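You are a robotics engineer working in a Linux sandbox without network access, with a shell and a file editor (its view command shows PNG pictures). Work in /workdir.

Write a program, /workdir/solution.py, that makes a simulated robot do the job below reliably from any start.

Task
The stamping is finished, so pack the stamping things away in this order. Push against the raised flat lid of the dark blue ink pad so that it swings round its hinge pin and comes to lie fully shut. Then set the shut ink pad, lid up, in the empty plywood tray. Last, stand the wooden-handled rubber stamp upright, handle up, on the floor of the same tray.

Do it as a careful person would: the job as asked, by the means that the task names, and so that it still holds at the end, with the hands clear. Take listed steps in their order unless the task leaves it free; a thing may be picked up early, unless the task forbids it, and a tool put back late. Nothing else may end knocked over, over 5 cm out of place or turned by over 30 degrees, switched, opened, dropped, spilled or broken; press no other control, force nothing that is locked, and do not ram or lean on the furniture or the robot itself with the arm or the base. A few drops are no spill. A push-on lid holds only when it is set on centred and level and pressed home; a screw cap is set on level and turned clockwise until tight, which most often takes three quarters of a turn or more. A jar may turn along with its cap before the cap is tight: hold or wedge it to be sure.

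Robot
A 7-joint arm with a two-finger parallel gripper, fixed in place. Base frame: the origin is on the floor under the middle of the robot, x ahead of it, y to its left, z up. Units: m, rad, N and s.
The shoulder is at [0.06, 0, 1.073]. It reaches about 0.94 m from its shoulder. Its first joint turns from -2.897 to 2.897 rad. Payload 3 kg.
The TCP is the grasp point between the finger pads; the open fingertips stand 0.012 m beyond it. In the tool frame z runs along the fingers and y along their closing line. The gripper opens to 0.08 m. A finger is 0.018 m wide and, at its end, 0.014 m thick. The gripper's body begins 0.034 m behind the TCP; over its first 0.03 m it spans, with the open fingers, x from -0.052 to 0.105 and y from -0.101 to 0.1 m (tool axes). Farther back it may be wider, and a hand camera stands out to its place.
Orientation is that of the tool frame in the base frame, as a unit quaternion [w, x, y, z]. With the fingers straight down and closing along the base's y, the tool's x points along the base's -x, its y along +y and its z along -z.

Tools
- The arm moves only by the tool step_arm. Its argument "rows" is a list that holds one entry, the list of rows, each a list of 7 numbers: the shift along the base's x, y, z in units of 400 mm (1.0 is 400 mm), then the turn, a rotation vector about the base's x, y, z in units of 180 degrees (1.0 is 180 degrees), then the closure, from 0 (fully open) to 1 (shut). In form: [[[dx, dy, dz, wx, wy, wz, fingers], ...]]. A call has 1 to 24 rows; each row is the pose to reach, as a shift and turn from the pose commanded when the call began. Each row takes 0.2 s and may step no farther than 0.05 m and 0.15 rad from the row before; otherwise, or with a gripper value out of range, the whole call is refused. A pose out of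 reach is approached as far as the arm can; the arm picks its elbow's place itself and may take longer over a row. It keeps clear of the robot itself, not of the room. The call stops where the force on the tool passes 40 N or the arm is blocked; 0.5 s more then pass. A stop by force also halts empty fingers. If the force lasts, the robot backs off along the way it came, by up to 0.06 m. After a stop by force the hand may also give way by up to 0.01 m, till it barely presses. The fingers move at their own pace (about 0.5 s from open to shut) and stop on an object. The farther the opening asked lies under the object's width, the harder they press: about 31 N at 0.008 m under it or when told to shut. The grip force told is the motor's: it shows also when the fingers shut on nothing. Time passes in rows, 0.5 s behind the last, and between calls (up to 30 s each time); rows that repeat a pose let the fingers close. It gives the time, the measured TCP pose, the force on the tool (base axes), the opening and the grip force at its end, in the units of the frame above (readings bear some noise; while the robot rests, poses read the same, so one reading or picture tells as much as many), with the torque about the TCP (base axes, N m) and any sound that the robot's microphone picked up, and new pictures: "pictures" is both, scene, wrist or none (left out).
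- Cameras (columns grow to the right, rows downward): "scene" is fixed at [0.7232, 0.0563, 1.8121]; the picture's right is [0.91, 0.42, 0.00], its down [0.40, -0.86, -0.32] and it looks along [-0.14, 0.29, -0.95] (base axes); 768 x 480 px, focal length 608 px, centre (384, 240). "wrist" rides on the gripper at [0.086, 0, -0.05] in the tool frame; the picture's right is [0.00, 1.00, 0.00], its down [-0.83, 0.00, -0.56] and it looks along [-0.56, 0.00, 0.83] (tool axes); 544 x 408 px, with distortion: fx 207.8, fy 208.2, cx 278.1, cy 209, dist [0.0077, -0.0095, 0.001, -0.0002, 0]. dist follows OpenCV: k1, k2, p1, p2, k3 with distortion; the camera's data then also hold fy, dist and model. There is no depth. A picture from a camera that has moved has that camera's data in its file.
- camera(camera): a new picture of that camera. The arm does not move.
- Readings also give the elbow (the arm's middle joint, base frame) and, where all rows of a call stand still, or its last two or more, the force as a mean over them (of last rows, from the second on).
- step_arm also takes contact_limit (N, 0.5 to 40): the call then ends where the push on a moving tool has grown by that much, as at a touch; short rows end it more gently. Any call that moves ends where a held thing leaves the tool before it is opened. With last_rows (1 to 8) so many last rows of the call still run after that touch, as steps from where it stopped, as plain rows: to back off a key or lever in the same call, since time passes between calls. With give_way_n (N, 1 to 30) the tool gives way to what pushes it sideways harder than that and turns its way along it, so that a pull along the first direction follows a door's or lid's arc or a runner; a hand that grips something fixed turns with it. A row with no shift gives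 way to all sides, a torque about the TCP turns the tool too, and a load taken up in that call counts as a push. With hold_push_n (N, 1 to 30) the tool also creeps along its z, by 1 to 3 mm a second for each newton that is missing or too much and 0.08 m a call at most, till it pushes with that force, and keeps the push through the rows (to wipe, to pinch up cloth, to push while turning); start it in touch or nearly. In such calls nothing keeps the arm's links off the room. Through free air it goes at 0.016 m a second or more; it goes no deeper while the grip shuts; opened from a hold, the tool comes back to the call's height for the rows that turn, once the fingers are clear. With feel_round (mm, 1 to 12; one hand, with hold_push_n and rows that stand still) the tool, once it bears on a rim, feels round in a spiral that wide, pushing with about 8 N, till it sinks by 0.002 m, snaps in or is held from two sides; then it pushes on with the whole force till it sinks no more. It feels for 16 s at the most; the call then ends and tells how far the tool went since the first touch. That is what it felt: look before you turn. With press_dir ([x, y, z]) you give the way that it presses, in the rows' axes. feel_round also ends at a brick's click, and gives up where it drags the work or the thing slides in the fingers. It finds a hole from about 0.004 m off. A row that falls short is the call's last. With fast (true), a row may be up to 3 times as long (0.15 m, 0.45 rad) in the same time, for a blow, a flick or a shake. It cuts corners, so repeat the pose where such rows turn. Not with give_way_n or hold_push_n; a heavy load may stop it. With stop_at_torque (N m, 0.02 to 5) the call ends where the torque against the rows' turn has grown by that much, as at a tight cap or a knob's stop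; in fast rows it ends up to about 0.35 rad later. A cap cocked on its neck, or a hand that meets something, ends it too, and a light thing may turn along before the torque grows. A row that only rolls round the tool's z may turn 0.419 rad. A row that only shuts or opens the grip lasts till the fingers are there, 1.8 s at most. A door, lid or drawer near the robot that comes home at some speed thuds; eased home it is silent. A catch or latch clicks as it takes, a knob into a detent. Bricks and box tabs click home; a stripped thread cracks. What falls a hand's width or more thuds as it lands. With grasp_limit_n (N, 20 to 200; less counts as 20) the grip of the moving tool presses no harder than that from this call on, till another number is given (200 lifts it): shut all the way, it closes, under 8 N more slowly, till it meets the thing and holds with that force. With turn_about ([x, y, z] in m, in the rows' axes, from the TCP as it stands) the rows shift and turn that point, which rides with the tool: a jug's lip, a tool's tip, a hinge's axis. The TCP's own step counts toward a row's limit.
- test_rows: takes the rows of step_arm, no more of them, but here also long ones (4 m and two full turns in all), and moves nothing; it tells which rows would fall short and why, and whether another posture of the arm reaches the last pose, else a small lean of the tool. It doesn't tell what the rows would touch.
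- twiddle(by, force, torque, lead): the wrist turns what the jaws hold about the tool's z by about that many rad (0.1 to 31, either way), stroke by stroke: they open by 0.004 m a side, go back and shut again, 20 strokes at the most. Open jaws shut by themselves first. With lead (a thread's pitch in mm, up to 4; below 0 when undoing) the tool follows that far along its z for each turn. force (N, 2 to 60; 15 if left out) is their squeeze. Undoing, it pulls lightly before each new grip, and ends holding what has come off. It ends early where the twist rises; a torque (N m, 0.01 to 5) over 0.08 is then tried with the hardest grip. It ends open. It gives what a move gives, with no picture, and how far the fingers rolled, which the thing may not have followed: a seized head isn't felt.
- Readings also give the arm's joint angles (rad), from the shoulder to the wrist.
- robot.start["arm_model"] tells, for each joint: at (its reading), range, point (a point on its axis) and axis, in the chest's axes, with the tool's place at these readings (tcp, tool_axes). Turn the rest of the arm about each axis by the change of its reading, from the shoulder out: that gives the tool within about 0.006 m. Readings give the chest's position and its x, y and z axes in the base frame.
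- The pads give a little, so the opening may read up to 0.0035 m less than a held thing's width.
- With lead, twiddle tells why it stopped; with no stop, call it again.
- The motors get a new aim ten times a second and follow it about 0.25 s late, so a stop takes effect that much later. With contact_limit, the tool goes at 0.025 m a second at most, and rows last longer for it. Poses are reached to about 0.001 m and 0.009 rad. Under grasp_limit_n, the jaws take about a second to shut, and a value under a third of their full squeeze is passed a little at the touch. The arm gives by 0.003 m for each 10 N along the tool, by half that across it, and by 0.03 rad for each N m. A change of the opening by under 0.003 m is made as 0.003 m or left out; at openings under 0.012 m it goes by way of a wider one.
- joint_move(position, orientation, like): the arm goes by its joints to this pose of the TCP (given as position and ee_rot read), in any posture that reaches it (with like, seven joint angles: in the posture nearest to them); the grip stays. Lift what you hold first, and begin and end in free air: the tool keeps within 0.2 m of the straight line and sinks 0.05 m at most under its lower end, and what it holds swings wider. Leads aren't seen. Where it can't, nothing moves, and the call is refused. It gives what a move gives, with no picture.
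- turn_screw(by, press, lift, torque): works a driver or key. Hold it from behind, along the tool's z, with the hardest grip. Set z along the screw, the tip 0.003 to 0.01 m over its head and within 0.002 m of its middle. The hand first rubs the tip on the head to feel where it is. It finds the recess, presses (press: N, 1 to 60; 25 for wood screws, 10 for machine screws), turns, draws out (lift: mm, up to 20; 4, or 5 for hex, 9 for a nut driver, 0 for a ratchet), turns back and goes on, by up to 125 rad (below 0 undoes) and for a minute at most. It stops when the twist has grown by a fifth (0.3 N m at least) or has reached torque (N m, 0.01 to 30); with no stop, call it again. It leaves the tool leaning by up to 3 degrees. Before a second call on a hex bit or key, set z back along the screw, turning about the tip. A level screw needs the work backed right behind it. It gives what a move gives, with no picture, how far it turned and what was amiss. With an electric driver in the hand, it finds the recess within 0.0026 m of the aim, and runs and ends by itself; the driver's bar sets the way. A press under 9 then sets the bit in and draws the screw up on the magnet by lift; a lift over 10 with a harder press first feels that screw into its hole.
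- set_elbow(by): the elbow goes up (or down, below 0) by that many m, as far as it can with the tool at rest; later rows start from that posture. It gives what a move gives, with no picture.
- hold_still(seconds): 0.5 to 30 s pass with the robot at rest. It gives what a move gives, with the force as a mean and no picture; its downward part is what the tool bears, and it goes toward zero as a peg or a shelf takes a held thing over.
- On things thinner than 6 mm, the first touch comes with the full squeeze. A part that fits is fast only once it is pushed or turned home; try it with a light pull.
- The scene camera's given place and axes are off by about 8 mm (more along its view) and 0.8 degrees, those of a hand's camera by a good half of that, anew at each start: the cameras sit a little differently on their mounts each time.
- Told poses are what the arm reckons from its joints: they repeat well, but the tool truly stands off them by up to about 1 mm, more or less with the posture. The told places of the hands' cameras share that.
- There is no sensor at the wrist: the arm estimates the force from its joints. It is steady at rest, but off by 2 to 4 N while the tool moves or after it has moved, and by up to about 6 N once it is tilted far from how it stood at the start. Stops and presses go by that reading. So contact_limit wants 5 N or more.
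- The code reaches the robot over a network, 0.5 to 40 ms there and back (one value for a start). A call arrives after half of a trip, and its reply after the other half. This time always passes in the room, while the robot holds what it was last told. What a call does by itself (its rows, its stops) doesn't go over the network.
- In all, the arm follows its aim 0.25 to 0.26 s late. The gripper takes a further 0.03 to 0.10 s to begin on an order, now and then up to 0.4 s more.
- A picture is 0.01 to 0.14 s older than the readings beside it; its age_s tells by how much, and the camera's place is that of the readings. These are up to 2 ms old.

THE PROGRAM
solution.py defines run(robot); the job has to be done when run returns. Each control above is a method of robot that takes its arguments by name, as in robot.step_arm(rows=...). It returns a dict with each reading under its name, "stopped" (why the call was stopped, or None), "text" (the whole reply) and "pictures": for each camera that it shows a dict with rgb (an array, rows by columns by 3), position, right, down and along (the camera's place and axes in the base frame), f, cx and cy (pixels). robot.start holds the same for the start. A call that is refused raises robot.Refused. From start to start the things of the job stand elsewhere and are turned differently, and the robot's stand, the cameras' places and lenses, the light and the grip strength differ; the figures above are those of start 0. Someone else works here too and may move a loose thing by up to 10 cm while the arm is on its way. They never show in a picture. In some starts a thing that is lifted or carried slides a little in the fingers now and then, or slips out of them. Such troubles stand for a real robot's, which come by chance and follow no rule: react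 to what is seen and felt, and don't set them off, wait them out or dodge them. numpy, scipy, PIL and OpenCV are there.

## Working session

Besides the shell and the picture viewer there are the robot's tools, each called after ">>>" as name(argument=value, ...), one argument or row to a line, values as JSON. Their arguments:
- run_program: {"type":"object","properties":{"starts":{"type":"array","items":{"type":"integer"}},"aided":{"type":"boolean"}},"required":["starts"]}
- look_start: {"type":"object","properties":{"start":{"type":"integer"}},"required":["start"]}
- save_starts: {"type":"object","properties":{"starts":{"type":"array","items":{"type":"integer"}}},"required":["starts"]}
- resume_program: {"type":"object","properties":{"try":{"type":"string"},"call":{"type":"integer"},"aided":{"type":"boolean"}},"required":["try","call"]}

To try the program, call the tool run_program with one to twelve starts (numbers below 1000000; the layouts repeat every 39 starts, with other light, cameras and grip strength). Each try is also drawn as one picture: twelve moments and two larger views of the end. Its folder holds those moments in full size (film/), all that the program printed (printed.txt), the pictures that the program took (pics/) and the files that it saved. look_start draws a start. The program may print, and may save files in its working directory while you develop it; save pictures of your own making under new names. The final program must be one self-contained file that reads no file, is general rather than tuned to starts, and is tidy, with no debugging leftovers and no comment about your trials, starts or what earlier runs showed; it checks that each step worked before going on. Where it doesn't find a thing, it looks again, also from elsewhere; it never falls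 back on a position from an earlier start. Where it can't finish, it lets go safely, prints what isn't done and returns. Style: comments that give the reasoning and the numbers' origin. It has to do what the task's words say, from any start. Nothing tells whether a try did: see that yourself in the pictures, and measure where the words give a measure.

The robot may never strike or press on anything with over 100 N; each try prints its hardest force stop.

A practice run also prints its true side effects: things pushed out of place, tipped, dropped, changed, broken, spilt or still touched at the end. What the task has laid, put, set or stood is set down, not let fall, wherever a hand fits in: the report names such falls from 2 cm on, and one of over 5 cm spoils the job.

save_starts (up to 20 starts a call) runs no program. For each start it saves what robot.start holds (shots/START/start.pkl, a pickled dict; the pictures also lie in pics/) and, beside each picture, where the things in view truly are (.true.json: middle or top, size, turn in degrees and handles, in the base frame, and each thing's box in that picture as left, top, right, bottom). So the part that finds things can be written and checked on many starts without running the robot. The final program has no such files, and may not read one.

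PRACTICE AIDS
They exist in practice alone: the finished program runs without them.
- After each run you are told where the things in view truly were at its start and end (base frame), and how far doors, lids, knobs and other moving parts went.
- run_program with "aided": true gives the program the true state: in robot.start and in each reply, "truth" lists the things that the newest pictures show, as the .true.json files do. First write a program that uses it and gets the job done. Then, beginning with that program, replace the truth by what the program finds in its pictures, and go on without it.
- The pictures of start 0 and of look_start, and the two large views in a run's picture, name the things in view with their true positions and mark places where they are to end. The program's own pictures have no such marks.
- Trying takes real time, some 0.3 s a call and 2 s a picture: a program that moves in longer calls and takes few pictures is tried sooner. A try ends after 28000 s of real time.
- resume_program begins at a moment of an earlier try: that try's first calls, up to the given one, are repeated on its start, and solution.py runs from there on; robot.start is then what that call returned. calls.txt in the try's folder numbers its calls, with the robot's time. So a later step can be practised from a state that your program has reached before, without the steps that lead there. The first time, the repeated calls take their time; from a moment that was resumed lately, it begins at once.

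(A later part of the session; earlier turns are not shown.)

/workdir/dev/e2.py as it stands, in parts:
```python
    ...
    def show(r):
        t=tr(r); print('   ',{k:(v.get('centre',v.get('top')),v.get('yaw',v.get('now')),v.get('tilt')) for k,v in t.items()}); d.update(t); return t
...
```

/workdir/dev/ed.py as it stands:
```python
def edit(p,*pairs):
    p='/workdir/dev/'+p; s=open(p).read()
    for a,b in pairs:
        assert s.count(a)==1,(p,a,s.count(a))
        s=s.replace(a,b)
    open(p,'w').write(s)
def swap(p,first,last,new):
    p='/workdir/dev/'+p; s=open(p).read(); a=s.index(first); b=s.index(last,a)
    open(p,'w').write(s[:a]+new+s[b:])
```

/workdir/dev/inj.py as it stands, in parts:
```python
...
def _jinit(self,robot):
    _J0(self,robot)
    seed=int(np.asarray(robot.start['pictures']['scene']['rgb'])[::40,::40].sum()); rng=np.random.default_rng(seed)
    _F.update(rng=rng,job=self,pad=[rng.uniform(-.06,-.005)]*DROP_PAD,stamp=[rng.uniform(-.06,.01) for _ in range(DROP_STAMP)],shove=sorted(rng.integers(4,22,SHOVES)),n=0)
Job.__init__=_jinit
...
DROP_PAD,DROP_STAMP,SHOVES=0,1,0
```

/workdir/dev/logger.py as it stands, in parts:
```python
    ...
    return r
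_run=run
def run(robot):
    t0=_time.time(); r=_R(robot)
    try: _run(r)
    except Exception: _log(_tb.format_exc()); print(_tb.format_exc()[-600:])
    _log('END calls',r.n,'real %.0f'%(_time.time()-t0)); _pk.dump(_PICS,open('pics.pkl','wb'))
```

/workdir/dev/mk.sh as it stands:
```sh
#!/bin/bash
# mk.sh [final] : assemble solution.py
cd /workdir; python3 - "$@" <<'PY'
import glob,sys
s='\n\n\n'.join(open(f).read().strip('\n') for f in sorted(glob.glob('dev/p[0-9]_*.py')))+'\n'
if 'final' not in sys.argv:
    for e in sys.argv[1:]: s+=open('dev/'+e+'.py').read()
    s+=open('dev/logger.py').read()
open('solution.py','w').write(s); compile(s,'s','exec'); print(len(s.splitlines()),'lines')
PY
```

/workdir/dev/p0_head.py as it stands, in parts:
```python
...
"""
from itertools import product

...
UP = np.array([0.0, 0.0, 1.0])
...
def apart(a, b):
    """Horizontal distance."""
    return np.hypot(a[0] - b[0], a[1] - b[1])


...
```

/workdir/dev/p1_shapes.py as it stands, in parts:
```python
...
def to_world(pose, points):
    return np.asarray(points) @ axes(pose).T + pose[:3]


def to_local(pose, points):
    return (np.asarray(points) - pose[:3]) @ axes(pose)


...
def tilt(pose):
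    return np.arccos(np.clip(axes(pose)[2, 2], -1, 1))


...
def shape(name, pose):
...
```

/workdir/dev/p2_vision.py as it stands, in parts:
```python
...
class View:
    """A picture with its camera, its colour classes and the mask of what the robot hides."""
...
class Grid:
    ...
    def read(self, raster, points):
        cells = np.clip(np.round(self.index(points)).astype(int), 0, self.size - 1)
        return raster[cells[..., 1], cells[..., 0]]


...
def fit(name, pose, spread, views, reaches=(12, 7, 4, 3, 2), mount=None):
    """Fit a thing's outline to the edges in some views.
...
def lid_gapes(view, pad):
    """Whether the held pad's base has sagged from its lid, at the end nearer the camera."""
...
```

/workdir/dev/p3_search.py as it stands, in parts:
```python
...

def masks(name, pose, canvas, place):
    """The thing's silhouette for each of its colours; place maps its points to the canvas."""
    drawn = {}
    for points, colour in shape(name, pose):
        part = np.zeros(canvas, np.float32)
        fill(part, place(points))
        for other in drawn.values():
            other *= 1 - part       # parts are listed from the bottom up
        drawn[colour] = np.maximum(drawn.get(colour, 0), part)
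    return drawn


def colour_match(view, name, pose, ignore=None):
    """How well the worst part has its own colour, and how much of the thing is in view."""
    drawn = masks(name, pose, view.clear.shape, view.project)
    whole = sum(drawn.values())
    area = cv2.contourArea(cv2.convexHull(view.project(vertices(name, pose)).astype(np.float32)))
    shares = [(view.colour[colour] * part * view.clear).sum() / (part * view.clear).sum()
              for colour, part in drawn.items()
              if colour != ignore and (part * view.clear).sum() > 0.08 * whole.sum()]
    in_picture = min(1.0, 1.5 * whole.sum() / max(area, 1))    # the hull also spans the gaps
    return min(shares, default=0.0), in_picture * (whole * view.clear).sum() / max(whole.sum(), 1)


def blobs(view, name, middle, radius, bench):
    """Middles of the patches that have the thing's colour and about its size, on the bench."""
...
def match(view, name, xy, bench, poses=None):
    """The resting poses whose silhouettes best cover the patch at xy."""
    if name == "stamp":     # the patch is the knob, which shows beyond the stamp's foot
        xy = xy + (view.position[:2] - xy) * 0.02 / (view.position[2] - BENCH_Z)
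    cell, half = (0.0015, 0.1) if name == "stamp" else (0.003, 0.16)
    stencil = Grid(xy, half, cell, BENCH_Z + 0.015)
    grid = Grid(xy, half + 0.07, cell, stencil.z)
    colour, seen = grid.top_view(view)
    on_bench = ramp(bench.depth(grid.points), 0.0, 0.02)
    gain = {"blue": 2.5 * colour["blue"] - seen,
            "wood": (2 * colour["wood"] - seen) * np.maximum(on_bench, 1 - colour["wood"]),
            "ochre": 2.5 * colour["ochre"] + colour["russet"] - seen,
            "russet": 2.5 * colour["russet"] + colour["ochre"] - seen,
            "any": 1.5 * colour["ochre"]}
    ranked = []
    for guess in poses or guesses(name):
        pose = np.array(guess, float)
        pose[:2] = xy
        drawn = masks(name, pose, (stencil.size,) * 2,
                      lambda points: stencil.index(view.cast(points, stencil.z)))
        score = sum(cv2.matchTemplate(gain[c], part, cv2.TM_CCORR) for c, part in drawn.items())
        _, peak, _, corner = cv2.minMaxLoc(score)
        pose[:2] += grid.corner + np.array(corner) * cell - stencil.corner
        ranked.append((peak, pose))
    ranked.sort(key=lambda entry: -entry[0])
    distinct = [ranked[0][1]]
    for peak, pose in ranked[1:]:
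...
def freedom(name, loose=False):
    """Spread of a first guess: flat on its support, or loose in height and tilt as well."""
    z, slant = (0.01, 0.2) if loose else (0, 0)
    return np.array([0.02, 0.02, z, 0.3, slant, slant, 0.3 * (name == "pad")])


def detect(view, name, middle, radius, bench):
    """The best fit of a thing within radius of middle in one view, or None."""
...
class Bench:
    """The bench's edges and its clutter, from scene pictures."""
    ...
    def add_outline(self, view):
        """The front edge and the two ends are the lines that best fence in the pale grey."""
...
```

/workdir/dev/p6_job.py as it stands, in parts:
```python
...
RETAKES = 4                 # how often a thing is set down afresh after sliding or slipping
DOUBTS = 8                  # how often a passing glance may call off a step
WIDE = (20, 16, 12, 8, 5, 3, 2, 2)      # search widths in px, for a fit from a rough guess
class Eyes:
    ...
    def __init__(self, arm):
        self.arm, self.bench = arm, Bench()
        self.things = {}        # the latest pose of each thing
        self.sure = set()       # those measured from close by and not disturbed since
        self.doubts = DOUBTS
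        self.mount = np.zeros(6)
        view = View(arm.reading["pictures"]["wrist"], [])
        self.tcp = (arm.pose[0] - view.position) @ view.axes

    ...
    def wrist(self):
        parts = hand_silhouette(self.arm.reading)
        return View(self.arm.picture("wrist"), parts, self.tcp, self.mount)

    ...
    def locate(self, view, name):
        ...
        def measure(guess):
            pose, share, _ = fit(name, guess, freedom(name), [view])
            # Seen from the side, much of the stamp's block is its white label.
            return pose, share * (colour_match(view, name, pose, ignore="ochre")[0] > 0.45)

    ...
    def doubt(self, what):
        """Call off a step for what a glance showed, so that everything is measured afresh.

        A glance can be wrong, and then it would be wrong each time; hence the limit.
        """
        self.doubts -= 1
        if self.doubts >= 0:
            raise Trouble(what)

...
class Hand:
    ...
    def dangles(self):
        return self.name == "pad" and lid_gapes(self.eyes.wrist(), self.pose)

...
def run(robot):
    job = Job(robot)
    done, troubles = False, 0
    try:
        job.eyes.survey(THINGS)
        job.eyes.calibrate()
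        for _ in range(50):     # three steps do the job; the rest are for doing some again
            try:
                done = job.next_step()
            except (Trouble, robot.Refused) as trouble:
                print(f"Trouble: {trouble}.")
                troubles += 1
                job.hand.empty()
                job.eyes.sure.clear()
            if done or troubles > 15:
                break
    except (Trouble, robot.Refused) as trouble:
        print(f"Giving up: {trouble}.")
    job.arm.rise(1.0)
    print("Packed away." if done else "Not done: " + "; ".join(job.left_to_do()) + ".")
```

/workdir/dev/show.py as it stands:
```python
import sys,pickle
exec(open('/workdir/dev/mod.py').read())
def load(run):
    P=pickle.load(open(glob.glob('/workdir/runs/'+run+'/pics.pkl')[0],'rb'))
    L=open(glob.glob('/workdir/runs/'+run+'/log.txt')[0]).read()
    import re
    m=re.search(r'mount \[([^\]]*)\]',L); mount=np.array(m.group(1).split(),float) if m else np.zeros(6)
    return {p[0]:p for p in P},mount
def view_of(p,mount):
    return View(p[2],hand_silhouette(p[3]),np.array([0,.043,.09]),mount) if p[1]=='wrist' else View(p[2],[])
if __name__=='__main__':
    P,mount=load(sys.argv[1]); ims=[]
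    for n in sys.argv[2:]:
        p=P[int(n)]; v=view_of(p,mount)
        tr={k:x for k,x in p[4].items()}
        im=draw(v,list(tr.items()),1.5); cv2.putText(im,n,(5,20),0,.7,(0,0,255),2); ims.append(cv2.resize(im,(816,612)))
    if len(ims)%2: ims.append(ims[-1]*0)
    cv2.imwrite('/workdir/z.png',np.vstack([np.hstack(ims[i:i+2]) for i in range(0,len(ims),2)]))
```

```bash
cd /workdir && grep -v "     fit" runs/014_start115/log.txt | awk '/pad slipped/{f=1} f' | grep "obs#.*pad(\|^! pack\|^> pack\|^> put\|^> push\|ASKEW\|gapes\| 6 \|survey" | cut -c1-150 | sed -n 1,26p; echo ...; grep "obs#.*stamp(\|INJ\|^! pack\|^> stand\|survey st" runs/014_start115/log.txt | cut -c1-130 | awk '/stamp slipped/{f=1} f' | sed -n 1,26p
```

```text
! pack_pad: the pad slipped out of the fingers
  obs#53 pad(0.270 0.653 0.760 y2 t0 l0.1) E[-1.6 -0.6 0.0 y0.6 L-0.0] unsure:
  obs#55 pad(0.270 0.654 0.760 y2 t0 l0.6) E[-1.6 -0.1 0.0 y0.6 L-0.0] unsure:
  obs#62 pad(0.271 0.656 0.760 y2 t0 l0.6) E[-1.4 -0.5 0.0 y0.6 L-0.0] unsure:
> pack_pad
  obs#64 pad(0.270 0.655 0.760 y2 t0 l-0.0) E[-1.5 -0.9 0.0 y0.6 L-0.0] unsure:
  obs#66 pad(0.271 0.656 0.760 y2 t0 l0.2) E[-1.3 -0.4 0.0 y0.7 L-0.0] unsure:
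   #68 t111.4 step n7 p[0.2588 0.6556 0.774 ] lean0 rho-1.90 q0.29,-1.71 F[ 0.   1.6 -0.2] w0.0801 6 
  gapes#72 False pad(0.254 0.654 0.797 y3 t0 l0.0) E[-0.8 -1.1 0.9 y0.9 L0.0]
   #76 t120.3 step n10 p[0.0691 0.6205 0.7967] lean0 rho-1.90 q0.39,-1.64 F[0.2 1.  2.6] w0.0711 6 r 4: TOUCH; the commanded pose now lies on the row'
   #77 t121.3 step n8 p[0.0691 0.6208 0.7967] lean0 rho-1.91 q0.39,-1.64 F[0.3 0.8 3.6] w0.0711 6 r 2: TOUCH; the commanded pose now lies on the row's
! pack_pad: the pad met something on its way down
  gapes#79 False pad(0.081 0.625 0.792 y18 t0 l0.0) E[-18.9 -8.9 13.7 y-0.1 L6.5 T11]
> put
   #83 t129.4 step n11 p[0.2539 0.6311 0.7894] lean0 rho-2.18 q0.36,-1.94 F[-0.3  0.7  1.4] w0.0711 6 r 6: TOUCH; the commanded pose now lies on the r
   #84 t130.4 step n7 p[0.2543 0.6312 0.7884] lean0 rho-2.18 q0.36,-1.94 F[0.5 1.5 0. ] w0.0711 6 r 3: TOUCH; the commanded pose now lies on the row's
   #86 t133.4 step n12 p[0.2533 0.6313 0.7869] lean0 rho-2.18 q0.36,-1.94 F[0.6 2.7 0.8] w0.0711 6 r 8: TOUCH; the commanded pose now lies on the row'
   #87 t134.4 step n7 p[0.2532 0.6317 0.7869] lean0 rho-2.18 q0.36,-1.93 F[0.6 2.8 0.6] w0.0711 6 r 3: TOUCH; the commanded pose now lies on the row's
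  obs#96 pad(0.281 0.643 0.760 y18 t0 l0.3) E[-0.7 -0.2 0.0 y0.3 L-0.0] unsure:
  obs#98 pad(0.281 0.643 0.760 y18 t0 l0.5) E[-1.0 0.1 0.0 y-0.0 L-0.0] unsure:
  obs#105 pad(0.282 0.643 0.760 y18 t0 l0.4) E[-1.1 -0.9 0.0 y0.1 L-0.0] unsure:
> pack_pad
  obs#107 pad(0.282 0.643 0.760 y18 t0 l-0.2) E[-1.1 -0.9 0.0 y0.3 L-0.0] unsure:
  obs#109 pad(0.282 0.644 0.760 y18 t0 l0.4) E[-0.8 -0.0 0.0 y0.1 L-0.0] unsure:
   #111 t169.5 step n7 p[0.2829 0.6439 0.7737] lean0 rho-2.22 q0.21,-2.08 F[ 0.2  0.9 -0.2] w0.0801 6 
  gapes#115 False pad(0.249 0.641 0.796 y18 t0 l0.0) E[0.0 -0.8 0.1 y0.3 L0.0]
...
! pack_stamp: the stamp slipped out of the fingers
  obs#150 stamp(0.103 0.678 0.765 y83 t0) E[39.3 -37.0 21.0 y-6.0 T107] unsure: stamp pad
  survey stamp(0.116 0.726 0.773 y-81 t90) E[52.1 10.5 29.0 y9.6 T107]
  obs#156 stamp(0.116 0.726 0.773 y-81 t90) E[52.1 10.5 29.0 y9.6 T107] unsure: stamp pad
> stand_up
  obs#166 stamp(0.096 0.719 0.788 y-90 t106) E[32.0 3.6 44.2 y0.7 T107] unsure:
  obs#168 stamp(0.096 0.719 0.788 y-90 t106) E[31.6 4.5 44.2 y1.1 T107] unsure:
  obs#180 stamp(0.343 0.694 0.773 y-23 t90) E[13.2 31.8 35.0 y-0.2 T90] unsure:
> stand_up
  obs#182 stamp(0.344 0.695 0.773 y-23 t90) E[14.4 32.9 35.0 y0.0 T90] unsure:
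  obs#184 stamp(0.344 0.695 0.773 y-23 t90) E[14.0 33.2 35.0 y0.0 T90] unsure:
! pack_stamp: the stamp slipped out of the fingers
  obs#196 stamp(0.391 0.740 0.793 y51 t110) E[-22.3 -25.8 47.1 y0.1 T111] unsure: pad
  obs#198 stamp(0.391 0.740 0.793 y51 t110) E[-21.8 -26.1 47.1 y0.1 T111] unsure: pad
> stand_up
  obs#202 stamp(0.391 0.740 0.793 y51 t110) E[-21.8 -26.1 47.1 y0.1 T111] unsure: stamp
! pack_stamp: something is no longer where it was
  obs#206 stamp(0.391 0.740 0.793 y51 t110) E[-21.8 -26.1 47.1 y0.1 T111] unsure: stamp pad
  survey stamp(0.408 0.750 0.793 y52 t110) E[-4.9 -15.6 47.1 y0.9 T111]
  obs#212 stamp(0.408 0.750 0.793 y52 t110) E[-4.9 -15.6 47.1 y0.9 T111] unsure: stamp pad
  survey stamp(0.408 0.750 0.793 y52 t110) E[-4.9 -15.6 47.1 y1.0 T111]
  obs#218 stamp(0.408 0.750 0.793 y52 t110) E[-4.9 -15.6 47.1 y1.0 T111] unsure: stamp pad
  survey stamp(0.408 0.750 0.793 y52 t110) E[-4.8 -15.7 47.1 y1.0 T111]
  obs#224 stamp(0.408 0.750 0.793 y52 t110) E[-4.8 -15.7 47.1 y1.0 T111] unsure: stamp pad
  survey stamp(0.408 0.750 0.793 y52 t110) E[-4.9 -15.6 47.1 y1.0 T111]
  obs#232 stamp(0.408 0.750 0.793 y52 t110) E[-4.9 -15.6 47.1 y1.0 T111] unsure: stamp pad
```

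```bash
cd /workdir && grep -v "     fit" runs/014_start115/log.txt | grep "#7[0-9]\|#8[0-9]" | cut -c1-125; python3 - <<'E'
exec(open('/workdir/dev/show.py').read().split("if __name__")[0])
P,m=load('014_start115'); ims=[np.asarray(P[k][2]['rgb'])[:,:,::-1].astype(np.uint8) for k in (72,74,79,202)]
for k in (74,79): print(P[k][4]['pad'])
cv2.imwrite('z.png',np.vstack([np.hstack(ims[:2]),np.hstack(ims[2:])]))
E
```

```text
   #70 t114.0 step n3 p[0.2587 0.6545 0.8095] lean0 rho-1.90 q0.31,-1.71 F[ 1.6  1.9 -1.1] w0.0745  
   #71 t115.1 step n3 p[0.2422 0.6534 0.8104] lean0 rho-1.89 q0.32,-1.70 F[ 0.6  1.7 -1.2] w0.0745  
  gapes#72 False pad(0.254 0.654 0.797 y3 t0 l0.0) E[-0.8 -1.1 0.9 y0.9 L0.0]
   #73 t118.0 step n12 p[0.0702 0.6214 0.8093] lean0 rho-1.90 q0.39,-1.64 F[0.4 1.4 1.3] w0.0711  
   #75 t119.0 step n2 p[0.0691 0.6207 0.8062] lean0 rho-1.91 q0.40,-1.64 F[0.2 1.6 3.1] w0.0711  
   #76 t120.3 step n10 p[0.0691 0.6205 0.7967] lean0 rho-1.90 q0.39,-1.64 F[0.2 1.  2.6] w0.0711 6 r 4: TOUCH; the commanded 
   #77 t121.3 step n8 p[0.0691 0.6208 0.7967] lean0 rho-1.91 q0.39,-1.64 F[0.3 0.8 3.6] w0.0711 6 r 2: TOUCH; the commanded p
   #78 t122.2 step n2 p[0.0697 0.6214 0.8052] lean0 rho-1.90 q0.40,-1.64 F[-0.3  1.4  0.6] w0.0711  
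  gapes#79 False pad(0.081 0.625 0.792 y18 t0 l0.0) E[-18.9 -8.9 13.7 y-0.1 L6.5 T11]
   #80 t123.5 step n2 p[0.0696 0.621  0.8099] lean0 rho-1.90 q0.41,-1.64 F[0.1 1.5 0.1] w0.0711  
   #81 t126.8 step n14 p[0.2534 0.6308 0.8094] lean0 rho-2.18 q0.39,-1.94 F[0.4 0.4 0. ] w0.0711  
   #82 t127.7 step n2 p[0.2533 0.6307 0.8053] lean0 rho-2.18 q0.39,-1.94 F[0.5 1.1 0.6] w0.0711  
   #83 t129.4 step n11 p[0.2539 0.6311 0.7894] lean0 rho-2.18 q0.36,-1.94 F[-0.3  0.7  1.4] w0.0711 6 r 6: TOUCH; the command
   #84 t130.4 step n7 p[0.2543 0.6312 0.7884] lean0 rho-2.18 q0.36,-1.94 F[0.5 1.5 0. ] w0.0711 6 r 3: TOUCH; the commanded p
   #85 t131.4 step n2 p[0.2533 0.6309 0.8057] lean0 rho-2.18 q0.37,-1.94 F[ 0.6  0.6 -0.4] w0.0711  
   #86 t133.4 step n12 p[0.2533 0.6313 0.7869] lean0 rho-2.18 q0.36,-1.94 F[0.6 2.7 0.8] w0.0711 6 r 8: TOUCH; the commanded 
   #87 t134.4 step n7 p[0.2532 0.6317 0.7869] lean0 rho-2.18 q0.36,-1.93 F[0.6 2.8 0.6] w0.0711 6 r 3: TOUCH; the commanded p
   #88 t135.6 step n3 p[0.2532 0.6317 0.7869] lean0 rho-2.18 q0.36,-1.93 F[0.4 2.5 0.2] w0.0801  
   #89 t137.3 step n6 p[0.2536 0.6312 0.8997] lean0 rho-2.18 q0.46,-1.98 F[1.1 0.7 0.9] w0.0801  
[0.1    0.633  0.782  0.3142 0.     0.     0.0017]
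[0.1    0.634  0.778  0.3142 0.192  0.     0.1134]
```

View /workdir/z.png

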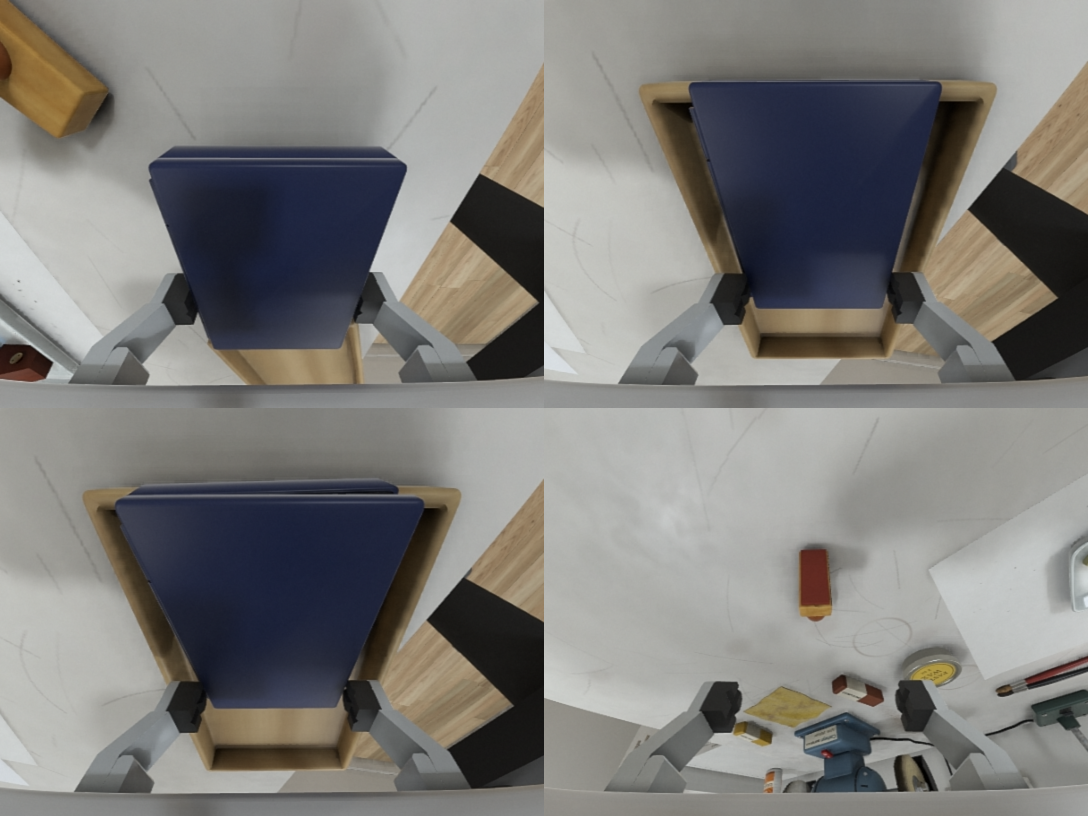

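```bash
cd /workdir && grep -v "     fit" runs/014_start142/log.txt | grep -B6 -A14 -m1 "finger missed" | grep -v "^> \|tray(\|stamp(" | cut -c1-135; python3 - <<'E'
exec(open('dev/ed.py').read())
edit('p3_search.py',
('''def masks(name, pose, canvas, place):
    """The thing's silhouette for each of its colours; place maps its points to the canvas."""
    drawn = {}
    for points, colour in shape(name, pose):
''','''def masks(view, name, pose, canvas, place):
    """The thing's silhouette for each of its colours; place maps its points to the canvas."""
    drawn = {}
    facing = to_local(pose, view.position)[2] > 0       # parts are listed from the bottom up
    for points, colour in shape(name, pose)[::1 if facing else -1]:
'''),
("            other *= 1 - part       # parts are listed from the bottom up\n","            other *= 1 - part\n"),
("masks(name, pose, view.clear.shape, view.project)","masks(view, name, pose, view.clear.shape, view.project)"),
("masks(name, pose, (stencil.size,) * 2,","masks(view, name, pose, (stencil.size,) * 2,"))
edit('p6_job.py',
('''            # Seen from the side, much of the stamp's block is its white label.
            return pose, share * (colour_match(view, name, pose, ignore="ochre")[0] > 0.45)''',
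'''            # Much of the stamp's block may be its white label, and its knob may lie in shadow.
            tint, _ = colour_match(view, name, pose, ignore="ochre")
            return pose, share * (tint > (0.25 if name == "stamp" else 0.45))'''),
('''        return self.name == "pad" and lid_gapes(self.eyes.wrist(), self.pose)''',
'''        """Whether the pad has slid till the fingers hold little more than its narrower lid."""
        return self.name == "pad" and (self.arm.width < 0.073
                                       or lid_gapes(self.eyes.wrist(), self.pose))'''))
exec(open('/workdir/dev/show.py').read().split("if __name__")[0])
for run in ('014_start115','014_start116','014_start154'):
    P,m=load(run); sc=[p for p in P.values() if p[1]=='scene']; b=Bench(); b.add_outline(View(sc[0][2],[])); n=0; o=''
    for k in sorted(P):
        p=P[k]; t=p[4].get('stamp')
        if t is None or t[4]<.1 or p[3]['width']<.079 or (run[-3:]=='115' and k<196): continue
        v=view_of(p,m); c=t[:3]+.035*UP
        if p[1]=='wrist' and apart(p[3]['position'],c)>.1: continue
        r=detect(v,'stamp',c,.2,b); n+=1
        o+=' %s%d:'%(p[1][0],k)+('None' if r is None else '%.0fmm/t%.0f-%.0f'%(1e3*apart(to_world(r,(0,0,.035)),c),np.degrees(tilt(r)),np.degrees(t[4])))
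        if n>11: break
    print(run,o)
E
grep -h -o "step n3 p.*w0\.07[0-9]* *$" runs/009*/log.txt runs/01*/log.txt | grep -o "w0.07[0-8][0-9]" | sort | uniq -c | tr '\n' ' '
```

```text
   #24 t40.8 step n4 p[0.4746 0.7086 0.8992] lean9 rho-1.57 q0.15,-1.51 F[0.9 0.  0.4] w0.0799  
  obs#25 pad(0.482 0.721 0.760 y45 t0 l-1.0) E[0.2 1.2 0.0 y-0.2 L-0.0] unsure:
   #26 t42.4 step n3 p[0.4745 0.7086 0.8992] lean9 rho-1.57 q0.15,-1.51 F[0.9 0.  0.4] w0.0000  
   #27 t47.1 step n12 p[0.4754 0.7088 0.7988] lean9 rho-1.57 q0.14,-1.52 F[ 0.4 -0.5  1.3] w0.0000 8 
   #28 t48.8 step n6 p[0.4754 0.7087 0.7822] lean9 rho-1.57 q0.14,-1.52 F[-0.2 -1.4  1.6] w0.0000 6 
! pack_pad: the finger missed the pad
   #29 t50.5 step n6 p[0.4755 0.7089 0.8998] lean9 rho-1.57 q0.17,-1.51 F[-0.8 -1.  -0.8] w0.0000  
   #30 t53.0 step n10 p[0.1782 0.6848 0.9302] lean0 rho-1.57 q0.29,-1.45 F[2.2 0.2 2. ] w0.0795  
   #32 t55.0 step n6 p[0.3318 0.7544 0.899 ] lean4 rho-1.58 q0.20,-1.51 F[-1.2 -1.2  0.6] w0.0795  
   #34 t56.6 step n5 p[0.4719 0.7047 0.9004] lean8 rho-1.57 q0.16,-1.52 F[-0.9 -0.5  0.7] w0.0795  
  obs#35 pad(0.434 0.649 0.760 y43 t0 l-0.9) E[-0.6 1.4 0.0 y-0.7 L-0.0] unsure:
   #36 t57.9 step n3 p[0.4345 0.6491 0.9002] lean0 rho-1.57 q0.18,-1.49 F[ 0.1 -0.8  2.1] w0.0795  
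  obs#37 pad(0.435 0.649 0.760 y44 t0 l-0.8) E[-0.4 1.1 0.0 y-0.4 L-0.0] unsure:
014_start115  w196:2mm/t110-111 w198:1mm/t110-111 w202:None w206:None s207:None s209:18mm/t110-111 w212:None s213:None s215:19mm/t110-111 w218:None s219:None s221:19mm/t110-111
014_start116  w68:3mm/t110-111 w70:4mm/t110-111 s71:None s73:11mm/t110-111 w76:5mm/t110-111 w78:4mm/t110-111 w80:3mm/t110-111 w82:2mm/t110-111 w84:5mm/t110-111 w86:2mm/t110-111 w88:1mm/t110-111 w90:1mm/t110-111
014_start154  w104:None s105:None s107:10mm/t90-107 w110:None w112:3mm/t90-107 w114:None w116:3mm/t90-107 w119:None w121:None w123:None w128:None w130:None
      2 w0.0744      19 w0.0745       8 w0.0746      22 w0.0747      28 w0.0748      16 w0.0749       1 w0.0751 
```

```bash
cd /workdir && python3 - <<'E'
exec(open('/workdir/dev/show.py').read().split("if __name__")[0])
P,m=load('014_start115'); sc=[p for p in P.values() if p[1]=='scene']; b=Bench(); b.add_outline(View(sc[0][2],[]))
v=view_of(P[202],m); px=v.rgb[150:190,264:278].mean((0,1)); l=np.log(px+8); print(px,l[2]-l[0],l[1]-(l[0]+l[2])/2,{k:round(float(c[150:190,264:278].mean()),2) for k,c in v.colour.items()})
true=np.r_[.391,.740,.793,np.radians(51),np.radians(110),0,0]; sv=np.r_[.408,.750,.793,np.radians(52),np.radians(110),0,0]
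for k,g in ((202,true),(206,true),(212,sv)):
    v=view_of(P[k],m); p,s,_=fit('stamp',g,freedom('stamp'),[v]); print(k,p,s,colour_match(v,'stamp',p,'ochre'),blobs(v,'stamp',g,.2,b))
P,m=load('014_start154'); sc=[p for p in P.values() if p[1]=='scene']; b=Bench(); b.add_outline(View(sc[0][2],[]))
v=view_of(P[121],m); g=np.r_[.102,.713,.789,0,0,0,0]; print(blobs(v,'stamp',g,.2,b))
E
```

```text
[94.8875 41.4804 33.0732] -0.9182799 -0.27292037 {'blue': 0.0, 'wood': 0.0, 'ochre': 0.0, 'russet': 0.0, 'grey': 0.0, 'pale': 0.0, 'any': 1.0}
202 [0.3908 0.7394 0.793  0.8966 1.9199 0.     0.    ] 0.9538461538461539 (np.float32(1.0), np.float32(1.0)) []
206 [0.3912 0.7398 0.793  0.894  1.9199 0.     0.    ] 0.9322033898305084 (np.float32(1.0), np.float32(1.0)) []
212 [0.3916 0.739  0.793  0.9158 1.9199 0.     0.    ] 0.765625 (np.float32(1.0), np.float32(1.0)) []
[array([0.0537, 0.7296])]
```

```bash
cd /workdir && grep -v "     fit" runs/014_start115/log.txt | grep "#18[3-9]\|#19[0-2]" | cut -c1-140; grep -c "INJECT" runs/014*/log.txt | tr '\n' ' '; python3 - <<'E'
import glob,re
# real slip-outs per carry
n=k=0
for d in sorted(glob.glob('/workdir/runs/0*')):
    if d[-12:]<'007' or '013_' in d: continue
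    try: L=open(d+'/log.txt').read()
    except: continue
    ev=re.findall(r'#(\d+) t([\d.]+) step n(\d+) p\[[^\]]* (0\.\d+) *\].* r (\d+): the held thing left',L)
    n+=1; k+=bool(ev)
    if ev: print(d.split('/')[-1][:3],d.split('start')[-1],[(e[1],e[3][:5]) for e in ev],end='; ')
print(n,k)
E
```

```text
   #183 t279.6 step n11 p[0.3131 0.6214 0.8042] lean36 rho-3.12 q-0.41,-2.08 F[0.5 0.8 1.3] w0.0801 8 
  obs#184 stamp(0.344 0.695 0.773 y-23 t90) E[14.0 33.2 35.0 y0.0 T90] unsure:
   #185 t281.2 step n3 p[0.3132 0.6215 0.8044] lean36 rho-3.12 q-0.41,-2.08 F[0.3 1.  1.3] w0.0381  
   #186 t282.3 step n3 p[0.3157 0.6302 0.7947] lean36 rho-3.13 q-0.41,-2.08 F[0.5 1.5 1.2] w0.0381  
   #187 t284.2 step n7 p[0.3218 0.6412 0.776 ] lean36 rho-3.13 q-0.38,-2.09 F[-0.4  1.1  1.5] w0.0381 6 
   #188 t285.5 step n3 p[0.3217 0.6413 0.7759] lean36 rho-3.13 q-0.38,-2.09 F[-0.6  1.   1.5] w0.0234  
   #189 t287.0 step n4 p[0.3214 0.6412 0.8218] lean36 rho-3.13 q-0.21,-2.09 F[ 0.1 -0.2  0.5] w0.0234  
   #190 t291.2 step n20 p[0.3366 0.6855 0.8534] lean40 rho-1.34 q0.72,-1.46 F[-0.4  0.   1.6] w0.0000  r 20: the held thing left the tool
   #191 t292.3 step n3 p[0.3364 0.6852 0.8994] lean40 rho-1.34 q0.78,-1.44 F[0.2 1.1 1.5] w0.0000  
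   #192 t295.2 step n12 p[0.0464 0.6133 0.9305] lean0 rho-1.34 q0.70,-1.09 F[1.6 1.  0.6] w0.0801  
runs/014_start106/log.txt:0 runs/014_start114/log.txt:1 runs/014_start115/log.txt:1 runs/014_start116/log.txt:1 runs/014_start142/log.txt:1 runs/014_start154/log.txt:1 011 107 [('51.0', '0.810')]; 011 108 [('169.6', '0.809')]; 011 110 [('326.6', '0.830')]; 012 106 [('33.1', '0.858')]; 012 114 [('166.7', '0.858')]; 012 115 [('99.7', '0.858')]; 014 106 [('124.7', '0.858')]; 014 115 [('78.7', '0.81'), ('291.2', '0.853')]; 014 154 [('63.9', '0.809')]; 25 9
```

```bash
cd /workdir && python3 - <<'E'
exec(open('dev/ed.py').read())
edit('p0_head.py',("from itertools import product","from collections import Counter\nfrom itertools import product"))
edit('p6_job.py',
("DOUBTS = 8                  # how often a passing glance may call off a step","DOUBTS = 4                  # how often a passing glance may call off a step for one reason"),
("self.doubts = DOUBTS","self.doubts = Counter()"),
("""        self.doubts -= 1
        if self.doubts >= 0:""","""        self.doubts[what] += 1
        if self.doubts[what] <= DOUBTS:"""),
("done, troubles = False, 0","done, troubles = False, Counter()"),
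("troubles += 1","troubles[str(trouble)] += 1"),
("if done or troubles > 15:","if done or max(troubles.values(), default=0) > DOUBTS + 1:"))
edit('inj.py',("stamp=[rng.uniform(-.06,.01) for _ in range(DROP_STAMP)]","stamp=[rng.uniform(-.06,.01) if rng.random()<.6 else rng.uniform(.01,.2) for _ in range(DROP_STAMP)]"))
edit('logger.py',("_run=run\n","_run=run\n_print=print\ndef print(*a,**k):\n    if 'file' in k or not str(a[0]).startswith('Trouble'): _print(*a,**k)\n"))
E
dev/mk.sh inj
```

```text
1866 lines
```

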